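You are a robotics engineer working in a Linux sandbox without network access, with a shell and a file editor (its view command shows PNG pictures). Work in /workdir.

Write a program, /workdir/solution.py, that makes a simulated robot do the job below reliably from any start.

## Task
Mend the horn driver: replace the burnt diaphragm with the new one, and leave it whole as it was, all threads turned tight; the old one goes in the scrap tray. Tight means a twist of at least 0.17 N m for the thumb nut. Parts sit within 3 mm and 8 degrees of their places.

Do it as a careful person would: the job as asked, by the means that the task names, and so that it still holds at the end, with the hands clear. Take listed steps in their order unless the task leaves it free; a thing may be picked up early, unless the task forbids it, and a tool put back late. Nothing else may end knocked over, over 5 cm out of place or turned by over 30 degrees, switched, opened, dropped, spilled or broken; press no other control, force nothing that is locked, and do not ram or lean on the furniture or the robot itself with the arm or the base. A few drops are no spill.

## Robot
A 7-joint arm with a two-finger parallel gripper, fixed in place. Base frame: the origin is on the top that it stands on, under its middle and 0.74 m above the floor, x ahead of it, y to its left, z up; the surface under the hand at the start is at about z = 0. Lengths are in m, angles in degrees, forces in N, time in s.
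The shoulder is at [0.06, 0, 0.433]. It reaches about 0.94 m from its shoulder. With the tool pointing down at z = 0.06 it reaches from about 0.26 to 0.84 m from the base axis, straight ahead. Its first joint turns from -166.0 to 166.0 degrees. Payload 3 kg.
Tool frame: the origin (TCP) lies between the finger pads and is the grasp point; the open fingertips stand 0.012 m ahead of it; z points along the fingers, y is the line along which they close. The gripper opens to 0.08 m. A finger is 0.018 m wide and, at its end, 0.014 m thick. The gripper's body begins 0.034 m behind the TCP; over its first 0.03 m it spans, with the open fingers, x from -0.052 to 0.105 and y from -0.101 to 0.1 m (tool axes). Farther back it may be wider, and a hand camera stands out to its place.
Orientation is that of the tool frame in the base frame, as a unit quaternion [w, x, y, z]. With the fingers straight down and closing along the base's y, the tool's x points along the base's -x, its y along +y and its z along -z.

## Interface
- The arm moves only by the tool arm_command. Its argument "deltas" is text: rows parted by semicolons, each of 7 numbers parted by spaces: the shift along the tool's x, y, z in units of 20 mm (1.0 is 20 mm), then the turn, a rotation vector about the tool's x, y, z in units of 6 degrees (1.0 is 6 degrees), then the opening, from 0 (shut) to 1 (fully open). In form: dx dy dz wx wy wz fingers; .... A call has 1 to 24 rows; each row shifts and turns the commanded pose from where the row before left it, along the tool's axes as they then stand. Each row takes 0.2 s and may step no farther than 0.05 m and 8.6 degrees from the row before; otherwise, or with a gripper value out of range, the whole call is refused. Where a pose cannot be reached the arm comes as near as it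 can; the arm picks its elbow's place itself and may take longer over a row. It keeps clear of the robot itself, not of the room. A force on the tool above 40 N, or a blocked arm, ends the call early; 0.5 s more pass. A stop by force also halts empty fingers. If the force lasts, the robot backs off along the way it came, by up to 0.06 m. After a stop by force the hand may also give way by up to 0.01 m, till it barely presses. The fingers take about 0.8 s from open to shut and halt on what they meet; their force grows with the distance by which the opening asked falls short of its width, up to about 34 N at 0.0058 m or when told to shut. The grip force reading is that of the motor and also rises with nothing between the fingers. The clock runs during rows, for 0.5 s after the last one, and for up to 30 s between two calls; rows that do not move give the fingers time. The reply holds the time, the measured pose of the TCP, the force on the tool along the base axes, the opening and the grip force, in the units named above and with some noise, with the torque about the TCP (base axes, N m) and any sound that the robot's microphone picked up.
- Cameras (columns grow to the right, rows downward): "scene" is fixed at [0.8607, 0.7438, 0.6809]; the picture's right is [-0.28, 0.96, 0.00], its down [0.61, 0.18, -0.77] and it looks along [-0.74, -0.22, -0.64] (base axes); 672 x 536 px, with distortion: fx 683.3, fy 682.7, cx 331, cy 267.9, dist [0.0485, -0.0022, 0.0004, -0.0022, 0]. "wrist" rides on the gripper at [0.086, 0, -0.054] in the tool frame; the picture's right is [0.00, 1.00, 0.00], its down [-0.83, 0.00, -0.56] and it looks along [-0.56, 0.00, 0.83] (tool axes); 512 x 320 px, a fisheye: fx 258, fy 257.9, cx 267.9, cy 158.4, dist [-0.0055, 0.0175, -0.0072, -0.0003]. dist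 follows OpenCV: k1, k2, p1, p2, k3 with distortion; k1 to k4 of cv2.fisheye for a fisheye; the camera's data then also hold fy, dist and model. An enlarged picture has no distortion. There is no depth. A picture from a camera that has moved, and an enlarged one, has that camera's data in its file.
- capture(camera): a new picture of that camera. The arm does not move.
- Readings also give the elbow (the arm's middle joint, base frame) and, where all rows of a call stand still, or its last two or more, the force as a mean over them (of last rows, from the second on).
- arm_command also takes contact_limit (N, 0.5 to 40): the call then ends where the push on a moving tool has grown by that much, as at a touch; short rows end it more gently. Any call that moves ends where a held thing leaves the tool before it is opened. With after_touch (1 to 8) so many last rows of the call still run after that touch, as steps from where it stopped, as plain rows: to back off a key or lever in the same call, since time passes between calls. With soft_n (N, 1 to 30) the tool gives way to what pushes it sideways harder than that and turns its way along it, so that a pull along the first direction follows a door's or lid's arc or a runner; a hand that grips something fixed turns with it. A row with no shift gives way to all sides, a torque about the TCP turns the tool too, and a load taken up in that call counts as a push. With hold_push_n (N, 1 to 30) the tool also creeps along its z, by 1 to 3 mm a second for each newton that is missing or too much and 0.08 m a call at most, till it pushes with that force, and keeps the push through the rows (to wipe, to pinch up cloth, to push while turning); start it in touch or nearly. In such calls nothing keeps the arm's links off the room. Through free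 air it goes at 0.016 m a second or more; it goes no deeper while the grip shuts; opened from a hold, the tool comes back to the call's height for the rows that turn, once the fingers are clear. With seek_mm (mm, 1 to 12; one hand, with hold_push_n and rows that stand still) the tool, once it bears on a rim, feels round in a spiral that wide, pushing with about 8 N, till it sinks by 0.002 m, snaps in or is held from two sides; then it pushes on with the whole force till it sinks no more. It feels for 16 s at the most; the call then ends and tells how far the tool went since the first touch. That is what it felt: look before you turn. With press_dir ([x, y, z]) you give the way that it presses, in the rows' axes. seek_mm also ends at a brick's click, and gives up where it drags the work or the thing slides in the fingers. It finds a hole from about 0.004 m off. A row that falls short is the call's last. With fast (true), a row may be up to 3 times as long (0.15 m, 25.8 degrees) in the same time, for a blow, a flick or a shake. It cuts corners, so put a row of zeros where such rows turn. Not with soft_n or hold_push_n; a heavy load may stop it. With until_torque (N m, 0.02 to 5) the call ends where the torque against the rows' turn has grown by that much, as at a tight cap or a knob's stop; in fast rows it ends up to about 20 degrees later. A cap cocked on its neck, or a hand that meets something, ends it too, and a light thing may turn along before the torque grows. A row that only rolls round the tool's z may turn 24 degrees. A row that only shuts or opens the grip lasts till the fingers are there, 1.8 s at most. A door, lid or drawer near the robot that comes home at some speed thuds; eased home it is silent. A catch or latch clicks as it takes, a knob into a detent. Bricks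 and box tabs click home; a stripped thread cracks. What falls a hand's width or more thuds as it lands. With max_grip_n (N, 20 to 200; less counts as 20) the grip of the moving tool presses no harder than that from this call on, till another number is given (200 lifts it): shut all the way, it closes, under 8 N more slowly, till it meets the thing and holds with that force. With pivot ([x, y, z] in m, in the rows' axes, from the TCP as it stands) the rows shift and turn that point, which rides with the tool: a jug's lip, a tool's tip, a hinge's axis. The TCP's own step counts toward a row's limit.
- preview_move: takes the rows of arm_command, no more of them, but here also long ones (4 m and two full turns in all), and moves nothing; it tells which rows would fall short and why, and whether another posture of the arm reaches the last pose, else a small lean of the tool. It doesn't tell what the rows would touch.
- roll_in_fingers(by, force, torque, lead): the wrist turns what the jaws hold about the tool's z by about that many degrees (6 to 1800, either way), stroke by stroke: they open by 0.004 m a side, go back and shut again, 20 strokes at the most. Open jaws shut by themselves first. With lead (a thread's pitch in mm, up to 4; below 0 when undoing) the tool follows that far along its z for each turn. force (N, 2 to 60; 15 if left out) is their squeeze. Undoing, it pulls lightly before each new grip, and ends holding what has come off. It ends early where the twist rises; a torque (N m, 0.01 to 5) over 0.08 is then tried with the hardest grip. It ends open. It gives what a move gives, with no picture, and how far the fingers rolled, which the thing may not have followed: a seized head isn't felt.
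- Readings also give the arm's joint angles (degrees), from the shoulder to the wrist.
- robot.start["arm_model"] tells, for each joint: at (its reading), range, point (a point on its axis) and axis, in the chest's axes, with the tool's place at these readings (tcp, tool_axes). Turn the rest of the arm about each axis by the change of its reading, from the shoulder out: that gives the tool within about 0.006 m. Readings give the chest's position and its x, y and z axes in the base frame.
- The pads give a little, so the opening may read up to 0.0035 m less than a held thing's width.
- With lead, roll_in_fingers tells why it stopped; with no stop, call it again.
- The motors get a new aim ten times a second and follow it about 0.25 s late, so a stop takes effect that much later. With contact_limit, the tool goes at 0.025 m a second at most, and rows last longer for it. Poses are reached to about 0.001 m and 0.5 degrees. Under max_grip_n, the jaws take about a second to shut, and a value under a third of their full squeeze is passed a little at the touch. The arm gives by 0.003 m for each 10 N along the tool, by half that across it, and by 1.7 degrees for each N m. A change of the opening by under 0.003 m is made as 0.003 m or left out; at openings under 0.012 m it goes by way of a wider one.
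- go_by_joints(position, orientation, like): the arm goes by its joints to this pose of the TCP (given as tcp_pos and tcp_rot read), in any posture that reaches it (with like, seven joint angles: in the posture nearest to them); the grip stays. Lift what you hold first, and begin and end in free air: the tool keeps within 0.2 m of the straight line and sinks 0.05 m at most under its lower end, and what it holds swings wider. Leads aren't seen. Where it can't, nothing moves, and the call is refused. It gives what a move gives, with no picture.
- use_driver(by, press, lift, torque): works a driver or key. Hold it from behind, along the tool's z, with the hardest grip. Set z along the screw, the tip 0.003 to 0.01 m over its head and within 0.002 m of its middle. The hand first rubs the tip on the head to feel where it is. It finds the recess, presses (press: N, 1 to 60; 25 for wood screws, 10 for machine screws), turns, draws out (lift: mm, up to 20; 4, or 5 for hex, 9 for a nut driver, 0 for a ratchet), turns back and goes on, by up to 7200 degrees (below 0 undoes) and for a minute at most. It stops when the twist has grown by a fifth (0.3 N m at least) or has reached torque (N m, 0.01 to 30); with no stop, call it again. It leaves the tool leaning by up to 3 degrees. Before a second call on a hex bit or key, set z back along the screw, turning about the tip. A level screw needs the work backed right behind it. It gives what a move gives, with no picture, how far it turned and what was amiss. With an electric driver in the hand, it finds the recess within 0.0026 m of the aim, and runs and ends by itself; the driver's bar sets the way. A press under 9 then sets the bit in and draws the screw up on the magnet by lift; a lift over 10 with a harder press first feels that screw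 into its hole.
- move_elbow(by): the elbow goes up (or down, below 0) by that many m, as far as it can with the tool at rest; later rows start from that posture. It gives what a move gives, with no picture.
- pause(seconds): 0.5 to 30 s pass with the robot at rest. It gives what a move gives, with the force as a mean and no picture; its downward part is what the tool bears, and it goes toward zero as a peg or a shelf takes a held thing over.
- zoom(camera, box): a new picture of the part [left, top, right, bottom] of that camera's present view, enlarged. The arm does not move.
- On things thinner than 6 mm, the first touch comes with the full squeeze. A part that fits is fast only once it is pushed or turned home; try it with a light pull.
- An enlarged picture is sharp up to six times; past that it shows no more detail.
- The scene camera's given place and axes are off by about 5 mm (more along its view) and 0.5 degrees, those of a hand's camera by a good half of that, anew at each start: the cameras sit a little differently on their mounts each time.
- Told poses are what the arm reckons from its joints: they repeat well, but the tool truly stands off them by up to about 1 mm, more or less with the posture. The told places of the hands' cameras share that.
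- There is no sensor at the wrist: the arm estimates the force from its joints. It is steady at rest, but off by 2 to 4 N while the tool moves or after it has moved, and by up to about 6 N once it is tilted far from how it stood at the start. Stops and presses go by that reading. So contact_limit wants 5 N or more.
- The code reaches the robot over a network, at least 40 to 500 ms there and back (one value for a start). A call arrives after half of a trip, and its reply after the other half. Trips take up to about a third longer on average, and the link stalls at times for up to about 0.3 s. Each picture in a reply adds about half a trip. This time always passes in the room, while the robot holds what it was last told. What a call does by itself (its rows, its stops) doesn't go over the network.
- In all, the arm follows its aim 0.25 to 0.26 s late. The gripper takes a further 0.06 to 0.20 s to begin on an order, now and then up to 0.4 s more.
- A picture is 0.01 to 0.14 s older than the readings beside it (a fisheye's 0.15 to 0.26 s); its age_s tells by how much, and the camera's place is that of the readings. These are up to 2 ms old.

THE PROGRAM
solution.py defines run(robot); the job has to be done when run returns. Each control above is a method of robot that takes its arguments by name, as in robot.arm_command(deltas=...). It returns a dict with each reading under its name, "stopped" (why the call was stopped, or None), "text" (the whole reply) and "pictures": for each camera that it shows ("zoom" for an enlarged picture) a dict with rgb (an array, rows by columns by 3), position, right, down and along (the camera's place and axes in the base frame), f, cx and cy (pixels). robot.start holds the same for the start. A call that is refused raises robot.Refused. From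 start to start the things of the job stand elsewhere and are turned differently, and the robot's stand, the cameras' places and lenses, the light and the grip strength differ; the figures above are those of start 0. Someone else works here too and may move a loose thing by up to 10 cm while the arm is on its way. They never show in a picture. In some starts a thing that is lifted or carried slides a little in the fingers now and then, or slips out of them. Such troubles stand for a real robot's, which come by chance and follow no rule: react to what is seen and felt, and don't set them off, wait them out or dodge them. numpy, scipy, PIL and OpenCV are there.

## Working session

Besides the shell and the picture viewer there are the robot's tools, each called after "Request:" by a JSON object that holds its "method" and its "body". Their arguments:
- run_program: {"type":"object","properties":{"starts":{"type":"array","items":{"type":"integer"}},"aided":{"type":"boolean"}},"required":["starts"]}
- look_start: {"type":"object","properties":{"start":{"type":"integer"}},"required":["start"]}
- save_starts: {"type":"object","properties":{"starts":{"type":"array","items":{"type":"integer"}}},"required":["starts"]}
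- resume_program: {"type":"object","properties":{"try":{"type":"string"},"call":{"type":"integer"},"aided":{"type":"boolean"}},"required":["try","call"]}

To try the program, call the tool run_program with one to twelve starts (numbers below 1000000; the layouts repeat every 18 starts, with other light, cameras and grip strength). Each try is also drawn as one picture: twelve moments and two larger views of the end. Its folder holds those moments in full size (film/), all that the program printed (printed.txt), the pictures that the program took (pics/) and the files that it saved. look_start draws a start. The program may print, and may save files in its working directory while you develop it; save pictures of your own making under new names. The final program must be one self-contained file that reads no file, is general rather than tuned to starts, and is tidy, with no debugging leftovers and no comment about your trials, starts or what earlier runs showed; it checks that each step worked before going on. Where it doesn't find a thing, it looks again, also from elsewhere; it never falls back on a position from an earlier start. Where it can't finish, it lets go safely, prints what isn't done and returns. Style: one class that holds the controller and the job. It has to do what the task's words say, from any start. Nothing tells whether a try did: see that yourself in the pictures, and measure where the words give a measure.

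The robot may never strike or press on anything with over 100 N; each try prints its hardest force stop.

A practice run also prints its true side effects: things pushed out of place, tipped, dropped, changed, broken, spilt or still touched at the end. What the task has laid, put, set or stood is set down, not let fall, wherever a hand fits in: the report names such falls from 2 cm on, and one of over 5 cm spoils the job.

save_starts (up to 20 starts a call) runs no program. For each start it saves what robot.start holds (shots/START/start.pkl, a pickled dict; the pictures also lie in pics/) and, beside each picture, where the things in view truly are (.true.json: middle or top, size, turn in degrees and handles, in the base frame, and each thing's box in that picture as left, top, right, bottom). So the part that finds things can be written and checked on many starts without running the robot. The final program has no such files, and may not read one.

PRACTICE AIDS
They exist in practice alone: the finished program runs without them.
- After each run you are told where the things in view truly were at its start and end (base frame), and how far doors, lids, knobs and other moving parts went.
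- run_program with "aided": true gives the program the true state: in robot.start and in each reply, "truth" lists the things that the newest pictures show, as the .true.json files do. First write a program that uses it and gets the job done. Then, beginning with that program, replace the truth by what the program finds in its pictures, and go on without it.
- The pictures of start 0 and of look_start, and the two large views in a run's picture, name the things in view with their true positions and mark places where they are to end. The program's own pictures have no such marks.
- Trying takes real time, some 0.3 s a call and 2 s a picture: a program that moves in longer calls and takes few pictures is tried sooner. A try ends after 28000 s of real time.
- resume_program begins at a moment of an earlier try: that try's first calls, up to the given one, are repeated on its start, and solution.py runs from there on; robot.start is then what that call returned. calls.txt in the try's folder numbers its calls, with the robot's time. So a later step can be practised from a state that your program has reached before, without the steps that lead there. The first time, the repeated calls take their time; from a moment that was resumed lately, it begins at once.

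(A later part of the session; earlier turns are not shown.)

```bash
cd /workdir && cat src/c_fit.py
```

```text
    # ---------------------------------------------------------------- fitting shapes

    def fit(self, shape, place, views, freedom, reaches, colour=False, frame=np.eye(3), calibrate=False):
        """Moves a shape until its edges lie on those of the pictures.

        freedom tells how far it may shift along and turn about the axes of frame (m, radians).
        With colour, the borders of its coloured pieces are used; with calibrate, the hand camera's
        mount is corrected too. Returns the place and the share of edges that were found there.
        """
        centre, axes = place
        spread = np.r_[freedom, np.repeat([0.002, 0.004], 3) * calibrate]
        moved = np.zeros(12)
        for reach in reaches:
            slopes, offsets, weights = [], [], []
            for view in views:
                points, across, pieces, borders = outlines(shape, axes.T @ (view['eye'] - centre))
                points, across, image = centre + points @ axes.T, across @ axes.T, view['image']
                if colour:
                    tint = next(piece[5] for piece in shape if piece[5])
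                    use = borders & np.array([piece[5] == tint for piece in shape])[pieces]
                    points, across, image = points[use], across[use], mask_of(view, tint)
                if not len(points):
                    return place, 0.0
                offset, weight = find_edges(view, image, points, across, reach, colour)
                slopes.append(np.hstack([across @ frame, np.cross(points - centre, across) @ frame,
                                         -across @ view['tool'],
                                         -np.cross(points - view['eye'], across) @ view['tool']]))
                offsets.append(offset)
                weights.append(weight)
            slopes, offsets, weights = map(np.concatenate, (slopes, offsets, weights))
            slopes, step = slopes * spread / reach, np.zeros(12)
            for tolerance in (1.0, 0.7, 0.5, 0.35, 0.35):
                trust = 4 * weights / (1 + ((offsets / reach - slopes @ step) / tolerance) ** 2) ** 2
                step = np.linalg.solve(slopes.T @ (slopes * trust[:, None]) + np.eye(12),
                                       slopes.T @ (trust * offsets / reach) - moved)
            moved += step
            step *= spread
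            centre, axes = centre + frame @ step[:3], spin(frame @ step[3:6]) @ axes
            if calibrate:
                self.mount_shift += step[6:9]
                self.mount_turn = spin(step[9:]) @ self.mount_turn
                for view in views:
                    self.place_camera(view)
        return (centre, axes), np.mean((weights > 0.15) & (np.abs(offsets) < 0.6 * reach))

    @staticmethod
    def contrast(shape, place, views):
        """How well the edges of a shape's off-centre pieces show at this place."""
        centre, axes = place
        marks = np.array([bool(piece[0] or piece[1]) for piece in shape])
        steps = []
        for view in views:
            points, across, pieces, _ = outlines(shape, axes.T @ (view['eye'] - centre))
            pairs = points[:, None] + np.array([[-0.0008], [0.0008]]) * across[:, None]
            seen = sample(view, view['image'], centre + pairs @ axes.T, np.nan)[marks[pieces]]
            steps += list(np.linalg.norm(seen[:, 0] - seen[:, 1], axis=1) / (seen.max((1, 2)) + 0.1))
        return np.mean(np.minimum(np.nan_to_num(steps), 0.4)) if steps else 0.0

    def turned_to_fit(self, shape, place, views, turns):
        """The turn about its own axis, of those given, at which a shape's marks show best."""
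        centre, axes = place
        return max(turns, key=lambda turn: self.contrast(shape, (centre, axes @ about_z(turn)), views))

    @staticmethod
    def tabs_show(place, views):
        """Whether a diaphragm at this place shows the two gold tabs that only its top has."""
        centre, axes = place
        ways = heading(np.array([[69, 90, 111], [249, 270, 291]])[..., None] + [-2, 0, 2]).reshape(-1, 3)
        points = centre + (np.multiply.outer([0.0205, 0.0217, 0.0229], ways) + 0.0055 * UP) @ axes.T
        reds = [sample(view, view['image'], points)[..., 0].mean(0) for view in views]
        before, tab, after = np.reshape(reds, (-1, 3, 3)).mean(2).T + 0.05
        return (tab / np.maximum(before, after)).max() > 1.19

    def right_way_round(self, place, views):
        """The new diaphragm's place with its z toward its top, which its outline does not tell."""
        centre, axes = place
        if tilt_of(axes) > 60:                              # it stands on its rim, as it was left
            right = axes[:, 2] @ self.places.get(NEW, place)[1][:, 2] > 0
        else:
            right = self.tabs_show(place, views)
        return centre, axes if right else axes * [1, -1, -1]

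    def best_fit(self, shape, starts, views, freedom, frame=np.eye(3)):
        """Fits a shape's round pieces from several starts, with and without the help of colour."""
        shape, fits = round_pieces(shape), []
        for start in starts:
            by_colour, _ = self.fit(shape, start, views, freedom, COARSE + MEDIUM, True, frame)
            for place, reaches in ((start, MEDIUM + FINE), (by_colour, MEDIUM + FINE), (by_colour, FINE[1:])):
                fits.append(self.fit(shape, place, views, freedom, reaches, frame=frame))
        return sorted(fits, key=lambda fit: -fit[1])

    def fit_loose(self, name, views, centre, turn):
        """The place of a part that lies near this centre in any attitude."""
        shape, period = part_of(name)['shape'], part_of(name)['period']
        floor, sliding, starts = centre[2] - LOOKS[kind_of(name)][1], [0.01, 0.01, 0, 0, 0, 0.3], []
        if name in NUTS:
            leans = [UPRIGHT, (180, 0), *(heading(np.arange(0, 360, 30))[:, :2] * 73)]
        else:
            leans = [UPRIGHT, *(heading(np.arange(0, 360, 45))[:, :2] * 22)]
            leans += [] if name == COVER else list(heading(np.arange(0, 360, 40))[:, :2] * 90)
        for axes in map(leaning, leans):
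            resting = at_height(centre, floor - (rim_points(shape) @ axes[2]).min()), axes
            starts.append(self.fit(round_pieces(shape), resting, views, sliding, COARSE, colour=True)[0])
        freedom = [0.01, 0.01, 0.01, 0.3, 0.3, 0.3]
        for (centre, axes), support in self.best_fit(shape, starts, views, freedom):
            if (centre + rim_points(shape) @ axes.T)[:, 2].min() > -0.004:
                axes = leaning(lean_of(axes[:, 2])) @ about_z(turn)
                if not period:
                    return (centre, axes), support
                turns = np.arange(-period / 2, period / 2, 1.0)
                axes = axes @ about_z(self.turned_to_fit(shape, (centre, axes), views, turns))
                return self.fit(shape, (centre, axes), views, freedom, FINE)
        return starts[0], 0.0

    def driver_shape(self):
        """What shows of the driver with the parts that are on it now."""
        if COVER in self.fitted:
            floor = COVER_TOP
            shape = shifted(round_pieces(PARTS[COVER]['shape']), 0, 0, PARTS[COVER]['seat'])
        else:
            floor = MAGNET_TOP
            shape = [(0, 0, floor, floor, 0.060, None)]
            for kind in self.fitted:
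                shape += shifted(round_pieces(PARTS[kind]['shape']), 0, 0, PARTS[kind]['seat'])
            if not self.fitted:
                shape += [(0, 0, floor, floor, 0.0133, 'red'), (0, 0, floor, floor, 0.0159, None)]
                shape += self.pin_shape(self.pins)
        for nut, (x, y) in zip(NUTS, STUDS):
            if nut in self.fitted:
                head = [(*piece[:5], None) for piece in PARTS['nut']['shape'][1:]]
                shape += shifted(head, x, y, PARTS['nut']['seat'])
            else:
                shape += shifted(self.stud_shape(floor), x, y, 0)
        return shape

    @staticmethod
    def stud_shape(floor):
        return [(0, 0, floor, STUD_TOP - 0.0014, 0.0029, None), (0, 0, STUD_TOP, STUD_TOP, 0.0021, None)]

    @staticmethod
    def pin_shape(turn):
        return [(*(side * PIN_RADIUS * heading(turn)[:2]), MAGNET_TOP, PIN_TOP, 0.0012, None)
                for side in (-1, 1)]

    def fit_driver(self, views, near=None, calibrate=False):
        """Fits the driver from its last place, or afresh near a point; tells whether it fits."""
        shape, place = self.driver_shape(), self.driver
        sliding, turning = [0.01, 0.01, 0, 0, 0, 0], [0.005, 0.005, 0, 0, 0, 0.05]
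        if near is not None:
            place = at_height(near, 0), np.eye(3) if place is None else place[1]
            place, _ = self.fit(shape, place, views, sliding, COARSE, colour=True, calibrate=calibrate)
        place, _ = self.fit(round_pieces(shape), place, views, sliding, MEDIUM, calibrate=calibrate)
        turns = np.arange(-4, 4.1, 0.5) if near is None else np.arange(-60, 60, 0.7)
        place = place[0], place[1] @ about_z(self.turned_to_fit(shape, place, views, turns))
        if not self.fitted:
            self.pins = max((0, 60, 120), key=lambda turn: self.contrast(self.pin_shape(turn), place, views))
            shape = self.driver_shape()
        place, support = self.fit(shape, place, views, turning, FINE, calibrate=calibrate)
        if support < 0.45:
            return False
        self.driver = centre, axes = place
        self.bodies['magnet'] = [post(centre, 0.063, MAGNET_TOP)] + [
            post(centre + axes @ [x, y, 0], 0.004, STUD_TOP) for x, y in STUDS]
        for name in self.fitted:
            self.note(name, self.seat_of(name))
        return True

    def seat_of(self, name):
        """A part's centre and axes when it is home on the driver."""
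        centre, axes = self.driver
        x, y = STUDS[NUTS.index(name)] if name in NUTS else (0, 0)
        turn = self.pins if name in (NEW, BURNT) else 0
        return centre + axes @ [x, y, part_of(name)['seat']], axes @ about_z(turn)

    def note(self, name, place):
        self.places[name] = place
        self.bodies[name] = bodies_of(part_of(name)['shape'], *place)

    # ---------------------------------------------------------------- finding things

    def hover(self, point, height, turn=None, unlike=None):
        """Brings the hand over a point to look at it: at about this turn, or far from that one."""
        way, options = bearing(point), []
        for offset in np.arange(TURN_RANGE[0] + 5, TURN_RANGE[1], 15):
            if unlike is None:
                cost = 0.03 * abs(way + offset - (self.aim[3] if turn is None else turn))
            else:
                cost = 0.1 * abs(abs(way + offset - unlike) - 120)
            for lean in (0, 10, 20, -10, -20, -30):
                for extra in (0, 0.03, 0.07):
                    pose = pose_of(point, way + offset, heading(way - 90)[:2] * lean)
                    options.append((cost + 0.5 * abs(lean) + 150 * extra, backed(pose, height + extra)))
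        pose = self.choose(options, FULL_OPENING)
        if pose is not None:
            self.travel(pose)
        return pose is not None

    def sightings(self, name, last, floor=0.0):
        """Places at which to look for a thing: where it was, then wherever a wider look shows it."""
        if last is not None:
            yield last
        middle = 0.0 if self.driver is None else bearing(self.driver[0])
        outlooks = [None] if last is None else [None, last]
        outlooks += [SHOULDER + 0.5 * heading(middle + turn) for turn in (0, -35, 35, -70, 70)]
        for outlook in outlooks:
            if outlook is not None and not self.hover(at_height(outlook, 0), 0.33, bearing(outlook)):
                continue
            for camera in ('scene',) if outlook is None else ('wrist', 'scene'):
                for score, centre, _ in self.patches(self.wide(camera), name, floor)[:2]:
                    if score > 0.15 or floor > 0 and score > 0.05:
                        yield centre

    def see_cork(self, view, around):
        for score, centre, turn in self.patches(view, 'cork', 0, around, 0.25)[:1]:
            if score > 0.55:
                self.bodies['cork'] = [prism(centre, turn, [0.041] * 4, 0.010), post(centre, 0.024, 0.018)]

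    def see_tray(self, view, least):
        """Notes the tray if it shows well enough in this picture."""
        half_length, half_width, height, floor = TRAY
        for score, centre, turn in self.patches(view, 'tray')[:1]:
            if score > least:
                self.tray = at_height(centre, floor), turn
                halves = [half_length, half_width] * 2
                self.bodies['tray'] = [
                    prism(centre + (out - 0.002) * heading(side), side, [0.004, span] * 2, height)
                    for side, out, span in zip(turn + np.arange(0, 360, 90), halves, halves[::-1])]
                return True
        return False

    def see_driver(self, turn=None):
        """Looks at the driver from above and notes its exact place."""
        self.hover(at_height(self.driver[0], 0.06), 0.08, turn)
        if self.fit_driver([self.close_up(at_height(self.driver[0], 0.06), 0.068)]):
            return
        top = next((kind for kind in (COVER, NEW, BURNT) if kind in self.fitted), 'pole')
        for near in self.sightings(top, self.driver[0], MAGNET_TOP):
            if self.hover(at_height(near, 0.06), 0.12):
                for _, centre, _ in self.patches(self.wide('wrist'), top, MAGNET_TOP, near, 0.2)[:1]:
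                    self.hover(at_height(centre, 0.06), 0.08, turn)
                    if self.fit_driver([self.close_up(at_height(centre, 0.06), 0.075)], centre):
                        return
        raise LookupError('the driver is not to be seen')

    def stud_offset(self, name):
        """How far a nut's stud, seen from close by, stands from where it was taken to be."""
        foot = at_height(self.seat_of(name)[0], 0)
        views = [self.close_up(foot + 0.062 * UP, 0.016)]
        (centre, _), support = self.fit(self.stud_shape(COVER_TOP), (foot, np.eye(3)), views,
                                        [0.001, 0.001, 0, 0, 0, 0], FINE)
        return (centre - foot) * (support > 0.6)

    def close_up_of(self, name, place):
        return self.close_up(place[0], part_of(name)['size'] + 0.008)

    def shows_at(self, name, place):
        """Whether a part lies at about this place, in the hand camera's sight; notes it if so."""
        shape, views = part_of(name)['shape'], [self.close_up_of(name, place)]
        place, _ = self.best_fit(shape, [place], views, [0.005, 0.005, 0, 0, 0, 0])[0]
        if part_of(name)['period']:
            place = place[0], place[1] @ about_z(self.turned_to_fit(shape, place, views, np.arange(-12, 13)))
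        place, support = self.fit(shape, place, views, [0.003, 0.003, 0, 0, 0, 0.03], FINE)
        if support <= 0.55 or name == NEW and not self.tabs_show(place, views):
            return False
        self.note(name, place)
        return True

    def locate(self, name):
        """Finds a loose part, measures it from two sides and notes its place."""
        last, axes = self.places.get(name, (None, np.eye(3)))
        on_driver = COVER_TOP if COVER in self.fitted else MAGNET_TOP
        for near in self.sightings(name, last):
            over_driver = apart(near, self.driver[0]) < 0.09
            if not self.hover(at_height(near, 0.06 if over_driver else 0.015), 0.1):
                continue
            if near is last and name in self.stood and self.shows_at(name, self.places[name]):
                return
            view = self.wide('wrist')
            self.see_cork(view, near)
            found = self.patches(view, name, 0, near, 0.2)
            found += [(score + 0.5, centre, turn) for score, centre, turn in
                      self.patches(view, name, on_driver, near, 0.2) if apart(centre, self.driver[0]) < 0.065]
            if near is last and last[2] < 0.04:
                found.append((0.2, at_height(last, LOOKS[kind_of(name)][1]), 0))
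            for _, centre, _ in sorted(found, key=lambda patch: 3 * apart(patch[1], near) - patch[0])[:2]:
                if apart(centre, near) > 0.02 and not self.hover(centre, 0.1):
                    continue
                radius = part_of(name)['size'] + 0.014
                near, views = centre, [self.close_up(centre, radius)]
                self.hover(centre, 0.1, unlike=self.aim[3])
                views.append(self.close_up(centre, radius))
                place, support = self.fit_loose(name, views, centre, angle_of(axes[:, 0]))
                slight = name in NUTS or tilt_of(place[1]) > 60     # such an outline fits clutter more easily
                if support > (0.7 if slight else 0.5):
                    self.see_cork(self.wide('wrist'), centre)
                    self.swap_nuts(name, place)
                    self.note(name, self.right_way_round(place, views) if name == NEW else place)
                    self.stood.discard(name)
                    return
        raise LookupError(f'the {name} is not to be seen')

    def swap_nuts(self, name, place):
        """The nuts are alike: when the one found is another, that one takes over the lost one's part."""
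        for other in set(NUTS) - self.fitted - {name} if name in NUTS else ():
            if apart(self.places[other][0], place[0]) < 0.012:
                self.note(other, self.places[name])
                self.stood.discard(other)

    def measure_held(self):
        """Measures how the part sits in the fingers, between which it can only slide and swivel."""
        part, tool = part_of(self.held), tool_axes(self.pose)
        shape, (centre, axes) = part['shape'], self.held_place(self.pose)
        views = [self.close_up(centre - 0.003 * UP, part['size'] + 0.01)]
        freedom = [0.004, 0.0004, 0.004, 0.006, 0.1, 0.006]
        for slips, pitches, least in (((0, 0.0055), (0, -2.5, 2.5), 0.7),
                                      ((0, 0.0055, 0.011), (0, -8, 8, -16, 16, -28, 28), 0.45)):
            starts = [(centre - slip * UP, spin(np.radians(pitch) * tool[:, 1]) @ axes)
                      for slip in slips for pitch in pitches]
            place, support = self.best_fit(shape, starts, views, freedom, tool)[0]
            if support > least:
                break
        else:
            raise LookupError(f'the {self.held} does not show well in the fingers')
        if part['period']:
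            turn = self.turned_to_fit(shape, place, views, np.arange(-25, 25, 0.5))
            place, freedom[5] = (place[0], place[1] @ about_z(turn)), 0.03
            place, _ = self.fit(shape, place, views, freedom, FINE, frame=tool)
        self.in_hand = tool.T @ (place[0] - self.pose[:3]), tool.T @ place[1]

    def held_place(self, pose):
        tool = tool_axes(pose)
        return pose[:3] + tool @ self.in_hand[0], tool @ self.in_hand[1]

    def survey(self):
        """Finds the driver and what stands round it, and corrects the hand camera on the driver."""
        scene = self.view(self.robot.start['pictures']['scene'], 'scene')
        guesses = [centre for _, centre, _ in self.patches(scene, COVER, MAGNET_TOP)]
        self.move(pose_of(at_height(self.aim, max(self.aim[2], 0.33)), self.aim[3]))
        with suppress(self.robot.Refused):
            self.unhook()
            self.unwind(TWISTED)
        for near in self.sightings(COVER, guesses[0] if guesses else None, MAGNET_TOP):
            if not self.hover(at_height(near, 0), 0.33, bearing(near)):
                continue
            self.balance.pop('wrist', None)                 # the colours are balanced round the driver
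            above = self.wide('wrist')
            found = [centre for score, centre, _ in self.patches(above, COVER, MAGNET_TOP, near, 0.2)
                     if score > 0.35]
            if found:
                break
        else:
            raise LookupError('the driver is not to be seen')
        centre, self.table_views = found[0], [scene, self.wide('scene'), above]
        for turn in (-85, 85, 170):
            self.hover(at_height(centre, 0), 0.33, bearing(centre) + turn)
            self.table_views.append(self.wide('wrist'))
        for _, seen, _ in self.patches(scene, COVER, MAGNET_TOP)[:1]:
            if apart(seen, centre) < 0.04:
                self.scene_shift += centre - seen
        for view in self.table_views:
            self.place_camera(view)
        self.find_leaflet(self.table_views, centre)
        self.bodies['magnet'] = [post(centre, 0.07, 0.09)]

        views = []
        for turn, height, aside in ((170, 0.16, 0.03), (170, 0.12, 0), (90, 0.14, -0.03), (10, 0.12, 0),
                                    (0, 0.17, 0.035), (-70, 0.135, 0)):
            turn += bearing(centre)
            self.travel(pose_of(at_height(centre, height) + aside * heading(turn + 90), turn))
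            views.append(self.close_up(at_height(centre, 0.066), 0.072))
            if height > 0.13:
                self.table_views.append(self.wide('wrist'))
        if not self.fit_driver(views, centre, calibrate=True):
            raise LookupError('the driver does not show well')
        for view in self.table_views:
            self.place_camera(view)
        self.find_leaflet(self.table_views, centre)
        for view in sorted(self.table_views, key=lambda view: view['tool'] is None):    # the hand's first
            if 'cork' not in self.bodies:
                self.see_cork(view, centre)
            if self.tray is None:
                self.see_tray(view, 0.4)
            for score, seen, _ in [] if NEW in self.places else self.patches(view, NEW)[:1]:
                if score > 0.3:
                    self.note(NEW, (seen, np.eye(3)))
```

```bash
cd /workdir && cat src/d_job.py; cat src/z_final.py
```

```text
    # ---------------------------------------------------------------- handling parts

    def plan_grasp(self, name):
        """The best pose at which to close the fingers round a part."""
        part, (centre, axes), options = part_of(name), self.places[name], []
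        pitches = [0] if name in self.fitted else np.arange(-180, 180, 5)
        holds = [(0, 0), (0, 0.002), (0, 0.004)]            # off the pads' middle: aside and ahead
        fallen, overturned, urge = tilt_of(axes) > (20 if name in NUTS else 60), tilt_of(axes) > 120, 1
        if overturned and name in NUTS:                     # a nut on its head is taken by its stem
            centre, holds = centre - 0.02 * axes[:, 2], [(0, 0.004)]
        elif overturned:                                    # only a steep hold stands a ring on its rim
            holds, urge = [(-0.005, 0.001), (-0.006, 0.001), (-0.007, 0.002)], 10
        elif fallen and name in NUTS:
            holds += [(-0.003, 0.006), (0.003, 0.006), (-0.005, 0.008), (0.005, 0.008)]
        for turn in np.arange(0, 360, 5):
            awkward = 0
            if name == COVER:
                awkward = 2 * abs(wrap(turn + 90, 120))     # one hole is to face the camera
            elif name == NEW and not fallen:
                off = abs(wrap(turn - 90, 60))              # the fingers are to pass between the studs
                awkward = 0.1 * off if off <= 10 else 15
            for pitch in pitches:
                tool = axes @ about_z(turn) @ FINGERS_DOWN @ spin([0, np.radians(pitch), 0])
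                if tool[2, 2] > -0.6:
                    continue
                for aside, ahead in holds:
                    pose = pose_with(centre - tool @ [aside, 0, part['depth'] + ahead], tool)
                    cost = (awkward + urge * abs(pitch) + 0.3 * np.linalg.norm(pose[4:])
                            + (1500 if fallen else 6000) * ahead + 0.01 * abs(pose[3] - self.aim[3]))
                    options.append((cost, pose))
        pose = self.choose(options, part['width'] + 0.01, ignore=name)
        if pose is None:
            raise LookupError(f'the hand does not get at the {name}')
        return pose

    def close_in(self, name, grasp):
        """Brings the open fingers round a part, feeling for anything in their way."""
        arrived = self.approach(backed(grasp, 0.022))
        if not arrived or self.move(backed(self.aim, -0.022), 0.003, contact_limit=7):
            self.doubt(name)
            raise LookupError(f'the fingers met something beside the {name}')

    def doubt(self, name):
        """A nut that the fingers missed may have left its stud, so it is looked for as a loose part."""
        if name in NUTS:
            self.fitted.discard(name)

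    def pick(self, name):
        """Takes a part from the driver, or from wherever it lies, and lifts it."""
        part, loose = part_of(name), name not in self.fitted
        if loose:
            self.locate(name)
        else:
            self.see_driver()
        grasp, place = self.plan_grasp(name), self.places[name]
        self.set_opening(part['width'] + 0.01)
        self.travel(backed(grasp, 0.045))
        (centre, _), support = self.fit(round_pieces(part['shape']), place, [self.close_up_of(name, place)],
                                        [0.003, 0.003, 0, 0, 0, 0], MEDIUM + FINE)
        if support < 0.4 or apart(centre, place[0]) > 0.002:
            raise LookupError(f'the {name} is no longer where it was')
        self.close_in(name, grasp)
        self.set_opening(0)
        if not self.grips(name):
            raise LookupError(f'the fingers did not close on the {name}')
        self.take(name, place)
        self.fitted.discard(name)
        if self.move(raised(self.aim, 0.02), 0.002, contact_limit=12):
            self.let_go()
            if apart(place[0], self.seat_of(name)[0]) < 0.003:
                self.fitted.add(name)
            raise LookupError(f'the {name} does not come free')
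        self.move(raised(self.aim, 0.008), rest=2)
        depth = self.in_hand[0][2]
        self.measure_held()
        if loose and self.in_hand[0][2] > depth + 0.008:
            self.put_straight_down()
            raise LookupError(f'the {name} slides in the fingers')

    def grips(self, name):
        """Whether the shut fingers stand as far apart as a piece of this part is wide."""
        return any(abs(self.opening + 0.001 - 2 * radius) < 0.003
                   for _, _, bottom, top, radius, _ in part_of(name)['shape'] if top > bottom)

    def take(self, name, place):
        """Notes that the fingers hold the part that is at this place."""
        tool = tool_axes(self.pose)
        self.held, self.in_hand = name, (tool.T @ (place[0] - self.pose[:3]) * [1, 0, 1], tool.T @ place[1])
        del self.bodies[name]
        self.stood.discard(name)

    def let_go(self):
        """Notes that the part is no longer held, and where it was last."""
        name, self.held = self.held, None
        self.note(name, self.held_place(self.pose))
        return name

    def release(self):
        width = part_of(self.let_go())['width']
        self.set_opening(width + 0.01)
        self.move(backed(self.aim, 0.045), 0.01, rest=2)

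    def put_straight_down(self):
        """Lowers the held part where the hand is until it touches, and lets go of it."""
        self.move(raised(self.aim, 0.008 - self.aim[2]), 0.002, contact_limit=6)
        self.release()

    def lower(self, goal, entry=0.0):
        """Lowers the held part until it touches; tells how far above the goal that was."""
        start = raised(goal, entry + 0.004)
        self.travel(raised(goal, 0.035))
        if self.approach(start):
            self.move(raised(self.aim, -entry - 0.0075), 0.001, contact_limit=6)
        return self.pose[2] - goal[2]

    def free_spot(self, name):
        """A point of bare table near the driver with room for a part and for the hand."""
        radius = max(piece[4] for piece in part_of(name)['shape'])
        spots = np.vstack([self.driver[0] + out * heading(np.arange(0, 360, 8))
                           for out in np.arange(0.13, 0.3, 0.015)])
        askew = tilt_of(FINGERS_DOWN @ self.in_hand[1]) > 20        # it may roll or topple
        room = (radius + 0.03 + 0.04 * askew) * heading(np.arange(0, 360, 30))
        rings = spots[:, None] + np.vstack([share * room for share in (0.1, 0.55, 1.0)])
        bare = np.max([sample(view, mask_of(view, 'table'), rings) for view in self.table_views], 0).mean(1)
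        costs = apart(spots, self.driver[0]) + np.maximum(0.97 - bare, 0) * 3
        off_middle = np.abs(apart(spots, SHOULDER) - 0.56)
        costs += 2 * np.maximum(off_middle - 0.11, 0) + 4 * np.maximum(off_middle - 0.16, 0)
        for other, bodies in self.bodies.items():
            wanted = {'magnet': 0.075, 'leaflet': 0.16, 'stand': 0.13, NEW: 0.1}.get(other, 0.05)
            if other not in self.fitted:
                gaps = np.min([gap_to(body, spots) for body in bodies], 0) - radius
                costs += 5 * np.maximum(wanted + 0.04 * askew - gaps, 0) + 10 * (gaps < 0.015)
        return spots[costs.argmin()]

    def plan_set_down(self, name, points):
        """The pose that stands the held part on one of these points, as upright as the arm can."""
        part, (centre, axes), options = part_of(name), self.in_hand, []
        rims = centre + np.vstack([rim_points(part['shape']), -part['foot'] * UP]) @ axes.T
        own_lean = lean_of(FINGERS_DOWN @ axes[:, 2])
        leans = [UPRIGHT] + [heading(way)[:2] * lean for lean in range(8, 50, 8) for way in range(0, 360, 30)]
        for turn in bearing(points[0]) + np.arange(TURN_RANGE[0] + 5, TURN_RANGE[1], 10):
            righting = -about_z(turn)[:2, :2] @ own_lean
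            for lean in [righting, *np.outer(np.arange(20, 56, 2.5), unit(righting)), *leans]:
                tool = tool_axes(pose_of(points[0], turn, lean))
                tilt = tilt_of(tool @ axes)
                falls_back = max(tilt - 94, 0) * (name == NEW)
                cost = tilt + 10 * falls_back + 0.02 * abs(turn - self.aim[3])
                over = at_height(-tool @ centre, -(rims @ tool[2]).min())
                options += [(cost + 200 * apart(point, points[0]), pose_of(point + over, turn, lean))
                            for point in points]
        pose = self.choose(options, part['width'] + 0.01)
        if pose is None:
            raise LookupError(f'there is no way to set the {name} down')
        return pose

    def set_down(self, points):
        """Stands the held part on one of these points; tells whether it stays upright there."""
        name = self.held
        goal = self.plan_set_down(name, points)
        above = self.lower(goal)
        if above > 0.0125:
            self.bodies[f'obstacle {len(self.bodies)}'] = [post(self.held_place(goal)[0], 0.03, above)]
            raise LookupError(f'the {name} met something on its way down')
        self.release()
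        centre, axes = self.places[name]
        upright = at_height(centre, points[0][2] + part_of(name)['foot']), about_z(angle_of(axes[:, 0]))
        if self.shows_at(name, upright):
            self.stood.add(name)
        return name in self.stood

    def park(self):
        return self.set_down([self.free_spot(self.held)])

    def plan_seating(self, name):
        """The pose that brings the held part home on the driver."""
        part, (centre, axes), (target, seat) = part_of(name), self.in_hand, self.seat_of(name)
        foot, askew = -part['foot'] * UP, tilt_of(FINGERS_DOWN @ axes)
        if askew > 4:
            raise LookupError(f'the {name} sits askew in the fingers')
        if name in NUTS:
            target = target + THREAD_LENGTH * UP
            tools = [about_z(bearing(target) + STROKE[1]) @ FINGERS_DOWN]
        else:
            tools = [seat @ about_z(turn) @ axes.T for turn in range(0, 360, part['period'])]
        options = []
        for index, tool in enumerate(tools):
            if askew < 1.5:
                tool = about_z(pose_with(target, tool)[3]) @ FINGERS_DOWN
            pose = pose_with(target + foot - tool @ (centre + axes @ foot), tool)
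            cost = 5 * (index > 0) * (name == COVER) + 0.01 * abs(pose[3] - self.aim[3])
            options.append((cost, raised(pose, 0.003)))     # at the end the fingertips all but touch
        pose = self.choose(options, part['width'] + 0.004)
        if pose is None:
            raise LookupError(f'this hold on the {name} does not suit its seat')
        return raised(pose, -0.003)

    def seat(self, name):
        """Fetches a part and lowers it onto its pins or studs; it is still held afterwards."""
        if name == COVER:
            self.see_driver()                               # the held cover will hide it
        self.pick(name)
        part, goal = part_of(name), self.plan_seating(name)
        for nudge in (0, 0, *(part['play'] * heading(np.array([0, 180, 60, 240, 120, 300])))):
            if name != COVER:
                self.see_driver(goal[3])
            self.travel(raised(self.plan_seating(name), 0.035))
            self.measure_held()
            goal = self.plan_seating(name)
            goal[:3] += nudge + (self.stud_offset(name) if name in NUTS else 0)
            above = self.lower(goal, part['entry'])
            if above < 0.0035 and self.thread_takes() if name in NUTS else abs(above) < 0.002:
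                return
            self.move(raised(self.aim, 0.02), 0.005)
        raise LookupError(f'the {name} does not go home')

    # ---------------------------------------------------------------- threads

    def reach_nut(self, name, turn):
        """Brings the open fingers round a nut on its stud; returns the stud's point for the TCP."""
        self.set_opening(NUT_OPENING)
        self.see_driver(bearing(self.driver[0]) + turn)
        point = at_height(self.seat_of(name)[0], NUT_GRIP_HEIGHT)
        grasp = pose_of(point, bearing(point) + turn)
        self.travel(raised(grasp, 0.035))
        self.close_in(name, grasp)
        return at_height(self.aim, NUT_GRIP_HEIGHT)

    @staticmethod
    def rolled(start, turn):
        """A pose, followed by those that roll the hand from it to this turn from its bearing."""
        last = bearing(start[:3]) + turn
        turns = np.linspace(start[3], last, int(np.ceil(abs(last - start[3]) / 23.9)) + 1)
        return [pose_of(start[:3], turn, start[4:]) for turn in turns]

    def regrip(self, name, point, turn):
        """Takes a new hold of a nut on its stud, with the hand at this turn."""
        back = self.rolled(pose_of(point, self.aim[3], self.aim[4:]), turn)
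        grips = [self.grip, *[NUT_OPENING / FULL_OPENING] * len(back), 0]
        if self.send([back[0], *back, back[-1]], grips) or not self.grips(name):
            self.doubt(name)
            raise LookupError(f'the fingers did not close on the {name}')

    def stroke(self, turn, pull):
        """Rolls the gripped nut to this turn, pulling or pressing lightly; tells if it was stopped."""
        poses = self.rolled(raised(self.aim, pull), turn)
        return self.send(poses, [0] * len(poses))

    def thread_takes(self):
        """Gives the held nut a turn on its stud; tells whether it then withstands a light pull."""
        self.stroke(STROKE[0], -0.001)
        self.move(raised(self.aim, 0.003), rest=2)
        return self.aim[2] - self.pose[2] > 0.0012

    def comes_off(self, name):
        """Pulls lightly at the gripped nut; tells whether that lifts it off its stud."""
        self.take(name, (self.pose[:3] - 0.0005 * UP, np.eye(3)))
        self.fitted.discard(name)
        if self.move(raised(self.aim, 0.008), 0.001, contact_limit=6):
            self.fitted.add(self.let_go())
            return False
        self.move(raised(self.aim, 0.025), 0.01, rest=2)
        self.measure_held()
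        return True

    def unscrew(self, name):
        """Undoes a nut and lifts it off its stud."""
        point = self.reach_nut(name, STROKE[0])
        for count in range(18):
            self.regrip(name, point, STROKE[0])
            stopped = self.stroke(STROKE[1], 0.0025)
            gave_way = self.aim[2] - self.pose[2] < 0.001
            if (stopped or gave_way or count >= 9) and self.comes_off(name):
                return
        raise LookupError(f'the {name} does not come off')

    def start_nut(self, name):
        """Sets a nut on its stud and runs it most of the way down; returns the stud's point for the TCP."""
        self.seat(name)
        self.fitted.add(self.let_go())
        point = at_height(self.seat_of(name)[0], NUT_GRIP_HEIGHT)
        self.regrip(name, point, STROKE[1])
        for count in range(7):
            self.stroke(STROKE[0], -0.001 if count < 2 else 0)
            self.regrip(name, point, STROKE[1])
        return point

    def leave_nut(self):
        self.set_opening(NUT_OPENING)
        self.move(raised(self.aim, 0.03), 0.01)

    # ---------------------------------------------------------------- the steps

    def put_aside(self, name):
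        """Takes a nut or the cover off the driver and stands it on the table."""
        for _ in range(4):
            if name in NUTS and name in self.fitted:
                self.unscrew(name)
            else:
                self.pick(name)
            if self.park():
                return
        raise LookupError(f'the {name} does not stay upright')

    def find_tray(self):
        for near in self.sightings('tray', None if self.tray is None else self.tray[0]):
            if self.hover(at_height(near, 0.02), 0.13) and self.see_tray(self.wide('wrist'), 0.35):
                return
        raise LookupError('the scrap tray is not to be seen')

    def scrap_burnt(self):
        """Sets the burnt diaphragm down in the scrap tray."""
        offsets = lattice([0, -0.01, 0.01, -0.02, 0.02], [0, -0.01, 0.01], [0])[:, :3]
        for _ in range(4):
            self.find_tray()
            centre, turn = self.tray
            if BURNT not in self.fitted:
                self.locate(BURNT)
                off = np.abs(about_z(turn).T @ (self.places[BURNT][0] - centre))
                if (off < [TRAY[0] - 0.018, TRAY[1] - 0.018, 0.02]).all():
                    return
            self.pick(BURNT)
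            self.set_down(centre + offsets @ about_z(turn).T)
        raise LookupError('the burnt diaphragm is not in the tray')

    def put_on(self, name):
        """Puts the new diaphragm or the cover on the driver."""
        self.seat(name)
        self.release()
        self.fitted.add(name)
        top = at_height(self.driver[0], 0.06)
        for unlike in (None, self.aim[3]):
            self.hover(top, 0.08, unlike=unlike)
            views = [self.close_up(top, 0.068)]
            if self.fit_driver(views) and (name != NEW or self.tabs_show(self.seat_of(name), views)):
                return
        self.fitted.discard(name)
        raise LookupError(f'the {name} does not sit right')

    def tighten(self, name):
        """Turns a nut, which it first sets on its stud if need be, until it is tight.

        The wrist feels the twist only roughly, so each stop is followed by a firm turn in which
        the fingers slip round the head; the nut is tight once the wrist stops again at once.
        """
        point = self.reach_nut(name, STROKE[1]) if name in self.fitted else self.start_nut(name)
        for _ in range(7):
            rolling = self.robot.roll_in_fingers(by=500, force=20, torque=TIGHT, lead=THREAD_PITCH)
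            self.read(rolling)
            self.aim, self.grip = self.pose.copy(), NUT_OPENING / FULL_OPENING
            self.regrip(name, point, STROKE[1])
            if 'torque' in str(rolling['stopped']):
                self.move(pose_of(point, self.aim[3] - 96))
                if rolling['fingers rolled'] < 45:
                    return self.leave_nut()
            elif self.comes_off(name):
                raise LookupError(f'the thread of the {name} has not taken')
            self.regrip(name, point, STROKE[1])
        raise LookupError(f'the {name} does not get tight')

    def check_nut(self, name):
        """Tries a nut's twist once more, and feels whether it is down on the cover and not jammed above."""
        self.tighten(name)
        self.set_opening(0)
        top = at_height(self.seat_of(name)[0], PARTS['nut']['seat'] + 0.0055 + FINGERTIP)
        self.move(pose_of(top + 0.006 * UP, self.aim[3]), 0.005, contact_limit=8)
        self.move(raised(self.aim, -0.009), 0.001, contact_limit=6)
        above = self.pose[2] - top[2]
        self.move(raised(self.aim, 0.02), 0.01)
        if above > 0.002:
            self.unscrew(name)
            raise LookupError(f'the {name} was jammed above its seat')

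    def recover(self):
        """Frees the hand: what it holds is stood on the table, and it draws back."""
        self.aim = self.pose.copy()
        if self.held:
            self.move(raised(self.aim, 0.03), 0.01)
            self.park()
        else:
            self.set_opening(min(self.opening + 0.008, FULL_OPENING))
            self.move(backed(self.aim, 0.045 * (self.aim[2] < 0.12)), 0.01)

    def attempt(self, step, *arguments):
        """Carries out a step, beginning it anew after a mishap."""
        for count in range(12):
            try:
                if count:
                    self.recover()
                return step(*arguments)
            except (LookupError, self.robot.Refused) as trouble:
                print(f'Setback: {trouble}.')
        raise RuntimeError('a step failed again and again')

    def withdraw(self):
        """Lets go safely and lifts the hand clear."""
        with suppress(LookupError, self.robot.Refused):
            self.recover()
        with suppress(LookupError, self.robot.Refused):
            if self.held:
                self.put_straight_down()
        self.move(raised(self.aim, max(0.22 - self.aim[2], 0)))

    def run(self):
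        steps = [('find the driver', self.survey)]
        steps += [(f'take off the {name}', self.put_aside, name) for name in (*NUTS, COVER)]
        steps += [(f'put the {BURNT} in the scrap tray', self.scrap_burnt)]
        steps += [(f'fit the {name}', self.put_on, name) for name in (NEW, COVER)]
        steps += [(f'screw on the {name}', self.tighten, name) for name in NUTS]
        steps += [(f'check the {name}', self.check_nut, name) for name in NUTS]
        try:
            while steps:
                self.attempt(*steps[0][1:])
                steps.pop(0)
            print('The driver is mended.')
        except Exception as trouble:
            print(f'Stopped: {trouble}. Not done: ' + ', '.join(step[0] for step in steps))
        self.withdraw()


def run(robot):
    HornDriverJob(robot).run()
```

```bash
cd /workdir && sed -n 205,226p runs/067_start1029/calls.txt | cut -c1-200; ls runs/067_start1029 | head -30; python3 mkres.py 067_start1029 186 "job.fitted.discard(BURNT);;job.note(BURNT,(np.array([0.095,-0.215,0.0125]),np.eye(3)));;job.attempt(job.scrap_burnt);;print(job.reply['joint angles'], job.places[BURNT][0])" && sh build.sh z_res; cat src/z_dev.py
```

```text
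205 443.7 s arm_command
206 445.8 s arm_command
207 446.8 s arm_command
208 447.8 s arm_command
209 448.7 s arm_command
210 449.7 s arm_command
211 451.0 s arm_command
212 452.1 s arm_command
213 454.1 s arm_command
214 454.1 s zoom
215 455.3 s arm_command
216 459.9 s arm_command
217 460.0 s preview_move
218 460.8 s arm_command
219 461.5 s arm_command
220 462.3 s arm_command
221 463.5 s arm_command
222 464.2 s arm_command
223 464.4 s preview_move
224 465.2 s arm_command
225 465.9 s arm_command
226 466.7 s arm_command
calls.txt
film
film.png
fits.pkl
joints.txt
log.txt
pics
printed.txt
solution.py
state_0.pkl
state_116.pkl
state_159.pkl
state_186.pkl
state_32.pkl
state_76.pkl
1677 solution.py


import pickle, time, traceback, functools
np.set_printoptions(suppress=True, linewidth=200, precision=2)
_out = []
_print = print
def print(*a):
    line = ' '.join(str(x) for x in a); _out.append(line); open('log.txt', 'a').write(line + '\n')
class Proxy:
    def __init__(s, r): s.r = r; s.n = 0; s.truth = r.start.get('truth', []); s.start = r.start; s.Refused = r.Refused; s.t = 0; s.j = None
    def __getattr__(s, k):
        def f(**kw):
            s.n += 1; rep = getattr(s.r, k)(**kw)
            if rep.get('truth'): s.truth = rep['truth']
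            s.t = rep.get('time_s', s.t)
            if 'joint angles' in rep: open('joints.txt', 'a').write('%d %s %s %s %s %s\n' % (s.n, k, rep['joint angles'], rep['tcp_pos'], rep.get('elbow'), rep.get('force')))
            if k == 'move_elbow': print('   elbow', s.j, '->', rep['joint angles'], rep.get('stopped'))
            s.j = rep.get('joint angles', s.j)
            for key in rep:
                if 'sound' in key or 'heard' in key: print('   sound', s.n, rep[key])
            if rep.get('stopped') and 'as much as was' not in rep['stopped']: print('   !', s.n, k, str(rep['stopped'])[:70], 'F', rep.get('force'))
            for key in rep:
                if 'out of reach' in key: print('   !', s.n, k, str(rep[key])[:100])
            if k == 'preview_move' and str(rep.get('would fall short')) not in ('None', 'none', 'no'): print('   preview', str(rep.get('would fall short'))[:130])
            if k == 'roll_in_fingers': print('   rolled', rep.get('fingers rolled'))
            return rep
        return f
TN = {'cover': 'driver cover', NEW: NEW, BURNT: BURNT, 'nut': 'thumb nut', 'magnet': 'driver magnet'}
class Dev(HornDriverJob):
    saved = []
    def tr(s, kind, c):
        T = [t for t in s.robot.truth if t['name'] == TN[kind]]
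        if not T: return ''
        t = min(T, key=lambda t: np.linalg.norm(np.array(t['centre']) - c))
        return 'true %s yaw %s tilt %s' % ((np.array(t['centre']) * 1000).round(), t['yaw'], t['tilt'])
    def view(s, picture, camera):
        v = super().view(picture, camera); v['n'] = s.robot.n; return v
    def strip(s, views): return [{k: x for k, x in v.items() if not (isinstance(x, np.ndarray) and x.size > 100)} for v in views]
    def fit(s, shape, place, views, *a, **k):
        r = super().fit(shape, place, views, *a, **k); s.sup = r[1]; s.lastfit = (shape, r[0], s.strip(views), s.balance['wrist']); return r
    def keep(s, tag, extra=None):
        s.saved.append((tag, s.robot.n, *s.lastfit, s.sup, extra)); pickle.dump(s.saved, open('fits.pkl', 'wb'))
    def say(s, *a): print('[%d %ds]' % (s.robot.n, s.robot.t), *a)
    def pl(s, p): return '%s yaw %.1f tilt %.1f' % ((p[0] * 1000).round(1), angle_of(p[1][:, 0]), tilt_of(p[1]))
    def fit_driver(s, views, near=None, calibrate=False):
        ok = super().fit_driver(views, near, calibrate); p = s.lastfit[1]; s.keep('driver', (set(s.fitted), s.pins))
        s.say('driver', s.pl(p), 'sup %.2f' % s.sup, 'pins', s.pins, s.tr('magnet', p[0]))
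        if calibrate: print('   mount', s.mount_shift * 1000, Rotation.from_matrix(s.mount_turn).as_rotvec(degrees=True))
        return ok
    def best_fit(s, shape, *a, **k):
        r = super().best_fit(shape, *a, **k); s.sup = r[0][1]; s.lastfit = (s.lastfit[0], r[0][0], *s.lastfit[2:]); return r
    def fit_loose(s, name, views, centre, turn):
        kind = kind_of(name); p, sup = super().fit_loose(name, views, centre, turn); s.sup = sup; s.lastfit = (PARTS[kind]['shape'], p, *s.lastfit[2:]); s.keep('loose ' + kind, (centre, turn))
        s.say('loose', kind, s.pl(p), 'sup %.2f' % sup, s.tr(kind, p[0])); return p, sup
    def measure_held(s, **k):
        before = s.held_place(s.pose)
        try: super().measure_held(**k)
        finally:
            if s.held:
                s.keep('held ' + kind_of(s.held), (before, s.pose.copy())); c, A = s.in_hand; B = FINGERS_DOWN @ A
                s.say('held', s.held, (c * 1000).round(1), 'lean', lean_of(B[:, 2]).round(1), 'yaw %.1f' % angle_of(B[:, 0]), 'sup %.2f' % s.sup, 'open', s.opening)
    def shows_at(s, name, place):
        r = super().shows_at(name, place); s.keep('shows ' + kind_of(name)); s.say('shows', name, s.pl(s.lastfit[1]), 'sup %.2f' % s.sup, s.tr(kind_of(name), place[0])); return r
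    def rel(s, p): return '%s turn-az %.0f lean %s' % ((p[:3] * 1000).round(1), p[3] - bearing(p[:3]), p[4:].round(1))
    def plan_grasp(s, name):
        p = super().plan_grasp(name); s.say('grasp', name, s.rel(p), 'gap %.1f' % (1000 * s.gaps(p, hand_points(PARTS[kind_of(name)]['width'] + 0.01), name).min())); return p
    def take(s, name, place):
        super().take(name, place); s.say('take', name, 'precheck %.2f' % s.sup, 'open', s.opening, 'grip', s.reply['grip_force'], 'F', s.reply['force'])
    def lower(s, goal, entry=0.0):
        r = super().lower(goal, entry); s.say('lower', s.held, s.rel(goal), 'above %.1f' % (r * 1000), 'miss', ((s.pose - goal)[[0, 1, 3]] * [1000, 1000, 1]).round(1)); return r
    def stroke(s, *a, **k):
        r = super().stroke(*a, **k); open('log.txt', 'a').write('(%.1f %.0f %.2f%s)' % ((s.aim[2] - s.pose[2]) * 1000, s.reply['force'][2], s.reply['wrist_torque'][2], '')); return r
    def unwind(s, limit):
        j = s.reply['joint angles']
        try: return super().unwind(limit)
        finally:
            if j != s.reply['joint angles']: s.say('UNWIND', limit, j, '->', s.reply['joint angles'], s.rel(s.pose))
    def unhook(s):
        j = s.reply['joint angles']
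        try: return super().unhook()
        finally:
            if j != s.reply['joint angles']: s.say('UNHOOK', j, '->', s.reply['joint angles'], s.rel(s.pose))
    def find_leaflet(s, views, near):
        super().find_leaflet(views, near); b = s.bodies.get('leaflet')
        if b is not None:
            b = b[0]; k = np.linalg.norm(b[0, :2]); n = b[0, :2] / k; b = (1000 * (n * (b[0, 3] / k - 0.0965) + b[1, :2] * (b[1, 3] - 0.21))).round(), round(angle_of(n))
        s.say('leaflet', b, [(t['centre'], t['yaw']) for t in s.robot.truth if 'leaflet' in t['name']])
    def stud_offset(s, name):
        r = super().stud_offset(name); s.keep('stud'); s.say('stud', (r * 1000).round(1), 'sup %.2f' % s.sup); return r
    lie = False
    def tabs_show(s, place, views):
        r = super().tabs_show(place, views); s.say('tabs', r, 'LIE' if s.lie else ''); return r != s.lie
    def thread_takes(s):
        r = super().thread_takes(); s.say('takes', r, 'lag %.1f' % (1000 * (s.aim[2] - s.pose[2])), s.reply['force']); return r
    def attempt(s, step, *a):
        state = {k: v for k, v in s.__dict__.items() if k not in ('robot', 'lastfit', 'reply', 'lens', 'table_views')}
        state['table_views'] = s.strip(s.table_views); pickle.dump(state, open('state_%d.pkl' % s.robot.n, 'wb'))
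        s.say('== step', step.__name__, *a)
        try: return super().attempt(step, *a)
        except Exception: print(traceback.format_exc()); raise
    def see_tray(s, view, least):
        r = super().see_tray(view, least); s.say('tray', r, s.tray and ((s.tray[0] * 1000).round(), round(s.tray[1]))); return r

def run(robot):
    job = Dev(Proxy(robot))
    try: job.run()
    except Exception: print(traceback.format_exc())
    _print('\n'.join(l[:150] for l in _out if 'Setback' in l or 'mended' in l or 'Stopped' in l or 'Trace' in l)[-900:])
```

Request:
{"method": "resume_program", "body": {"try": "067_start1029", "call": 214, "aided": true}}

```text
start 1029: the program ran to its end; ended at 505 s after 23 calls; force stops 0; side effects: none; picture: runs/069_start1029/film.png
truly, at the start (base frame, m): new diaphragm middle [0.067, -0.777, 0.011], turned 39.0 degrees; driver cover middle [0.12, -0.5, 0.063], turned 90.0 degrees; thumb nut middle [0.074, -0.5, 0.073], turned 90.0 degrees; thumb nut middle [0.143, -0.54, 0.073], turned 90.0 degrees; thumb nut middle [0.143, -0.46, 0.073], turned 90.0 degrees; scrap top [0.1, -0.2, 0.004], turned 86.0 degrees; driver leaflet middle [-0.176, -0.483, 0.133], turned 97.0 degrees; driver magnet middle [0.12, -0.5, 0.033], turned 90.0 degrees
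truly, at the end (base frame, m): new diaphragm middle [0.067, -0.777, 0.011], turned 39.0 degrees; driver cover middle [0.355, -0.505, 0.011], turned 95.0 degrees; thumb nut middle [0.17, -0.653, 0.016], turned -64.0 degrees; thumb nut middle [0.255, -0.584, 0.016], turned -52.0 degrees; thumb nut middle [0.256, -0.415, 0.016], turned -75.0 degrees; burnt diaphragm middle [0.095, -0.216, 0.011], turned -178.0 degrees; scrap top [0.1, -0.2, 0.004], turned 86.0 degrees; scrap tray middle [0.1, -0.2, 0.014], turned 86.0 degrees; driver magnet middle [0.12, -0.499, 0.033], turned 91.0 degrees; driver leaflet middle [-0.176, -0.483, 0.133], turned 97.0 degrees
[2 455s] == step scrap_burnt
   ! 5 arm_command row 12 (row 12: joint 7 at its end (1 is at the shoulder); short by 0.008 m and 2.0 degrees)
[11 483s] UNWIND 90.0 [-98.3, 30.7, -2.8, 157.3, -102.7, 0.1, -79.5] -> [-83.5, -7.9, 3.4, 135.8, 0.8, 52.3, -0.5] [ 143.1 -472.   379.3] turn-az -0 lean [ 0.2 -0.1]
[15 491s] tray True (array([  98., -192.,    4.]), 87)
[22 498s] loose burnt diaphragm [  94.9 -214.8   12.6] yaw 1.6 tilt 0.3 sup 0.97 true [  95. -216.   11.] yaw -178.0 tilt 0
[-37.1, 20.7, -31.7, 163.1, 38.8, 23.6, -72.2] [ 0.09 -0.21  0.01]
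```

Request:
{"method": "resume_program", "body": {"try": "067_start1029", "call": 222, "aided": true}}

```text
start 1029: the program ran to its end; ended at 509 s after 25 calls; force stops 0; side effects: none; picture: runs/070_start1029/film.png
truly, at the start (base frame, m): new diaphragm middle [0.067, -0.777, 0.011], turned 39.0 degrees; driver cover middle [0.12, -0.5, 0.063], turned 90.0 degrees; thumb nut middle [0.074, -0.5, 0.073], turned 90.0 degrees; thumb nut middle [0.143, -0.54, 0.073], turned 90.0 degrees; thumb nut middle [0.143, -0.46, 0.073], turned 90.0 degrees; scrap top [0.1, -0.2, 0.004], turned 86.0 degrees; driver leaflet middle [-0.176, -0.483, 0.133], turned 97.0 degrees; driver magnet middle [0.12, -0.5, 0.033], turned 90.0 degrees
truly, at the end (base frame, m): new diaphragm middle [0.067, -0.777, 0.011], turned 39.0 degrees; driver cover middle [0.355, -0.505, 0.011], turned 95.0 degrees; thumb nut middle [0.17, -0.653, 0.016], turned -64.0 degrees; thumb nut middle [0.255, -0.584, 0.016], turned -52.0 degrees; thumb nut middle [0.256, -0.415, 0.016], turned -75.0 degrees; burnt diaphragm middle [0.095, -0.216, 0.011], turned -178.0 degrees; scrap top [0.1, -0.2, 0.004], turned 86.0 degrees; scrap tray middle [0.1, -0.2, 0.014], turned 86.0 degrees; driver magnet middle [0.12, -0.499, 0.033], turned 91.0 degrees; driver leaflet middle [-0.176, -0.483, 0.133], turned 97.0 degrees
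[2 465s] == step scrap_burnt
   ! 4 arm_command row 1 (row 1: the arm would meet the robot's body; short by 0.045 m and 6.0 degrees)
[12 490s] UNWIND 30.0 [-117.9, 9.7, 27.8, 161.4, -35.1, 4.6, -137.2] -> [-76.7, -8.2, -3.3, 136.1, -0.6, 51.8, 0.5] [ 142.9 -471.8  379.5] turn-az 0 lean [-0.2 -0. ]
Setback: the arm was stopped on its way: out of reach, approached as far as the arm can.
[17 496s] tray True (array([  96., -197.,    4.]), 86)
[24 503s] loose burnt diaphragm [  95.  -214.8   12.8] yaw 1.6 tilt 0.2 sup 0.98 true [  95. -216.   11.] yaw -178.0 tilt 0
[-103.5, 17.0, 16.4, 164.8, -20.0, 20.1, -106.2] [ 0.09 -0.21  0.01]
```

```bash
cd /workdir && cat runs/069_start1029/joints.txt | cut -c1-150
```

```text
2 pause [-98.3, 30.7, -2.8, 157.3, -102.7, 0.1, -79.5] [0.0951, -0.2239, 0.0665] [0.0219, -0.2288, 0.6631] [2.7, -0.4, -2.7]
3 arm_command [-100.5, 21.0, -0.9, 166.6, -77.2, 1.3, -105.5] [0.0956, -0.2238, 0.0969] [0.0241, -0.1871, 0.6991] [1.2, -1.3, -3.6]
4 arm_command [-110.6, 21.7, 13.4, 163.0, -57.3, 7.2, -121.5] [0.1029, -0.2719, 0.0966] [0.0112, -0.1859, 0.697] [0.2, -1.9, -2.1]
5 arm_command [-101.9, -1.5, 31.5, 149.8, 57.2, -6.5, -209.9] [0.1389, -0.5024, 0.3323] [0.0901, -0.0692, 0.7509] [2.6, -0.6, -1.0]
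6 go_by_joints [-104.8, -2.7, 32.8, 147.5, 47.8, 3.4, -175.0] [0.1643, -0.5123, 0.3408] [0.089, -0.0641, 0.7521] [0.4, 0.1, -1.2]
7 go_by_joints [-92.6, -3.7, 19.0, 145.3, 38.2, 12.9, -140.0] [0.1829, -0.5128, 0.3486] [0.084, -0.059, 0.7529] [-0.4, -1.4, -0.6]
8 go_by_joints [-94.9, -4.8, 19.8, 142.8, 29.1, 22.9, -105.3] [0.1914, -0.5079, 0.3554] [0.083, -0.0532, 0.7538] [1.5, -0.5, -2.4]
9 go_by_joints [-90.9, -6.0, 14.2, 140.7, 19.6, 32.3, -70.3] [0.1873, -0.4974, 0.3621] [0.0789, -0.047, 0.7561] [1.8, -0.8, -2.1]
10 go_by_joints [-80.7, -7.0, 2.3, 138.4, 9.2, 42.1, -34.8] [0.1707, -0.485, 0.3696] [0.0701, -0.0418, 0.7571] [1.2, -2.7, -2.5]
11 go_by_joints [-83.5, -7.9, 3.4, 135.8, 0.8, 52.3, -0.5] [0.1431, -0.472, 0.3793] [0.0689, -0.0368, 0.7569] [1.7, -1.9, -2.9]
13 arm_command [-63.2, -27.8, -15.6, 151.3, -5.5, 84.2, -152.3] [0.1096, -0.2686, 0.3785] [0.0051, 0.0589, 0.75] [0.1, -2.6, -3.2]
14 arm_command [-57.5, 14.1, -19.6, 157.9, 8.4, 39.2, -171.5] [0.1066, -0.2614, 0.1321] [0.1191, -0.143, 0.721] [0.8, -1.9, -2.1]
17 arm_command [-60.0, 15.6, -15.5, 165.3, 16.1, 20.2, -176.1] [0.0994, -0.2499, 0.1087] [0.1212, -0.1509, 0.7161] [0.6, -1.8, -1.9]
21 arm_command [-37.1, 20.7, -31.7, 163.1, 38.8, 23.6, -72.2] [0.0993, -0.2496, 0.1038] [0.1749, -0.1419, 0.704] [0.8, -1.6, -1.1]
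```

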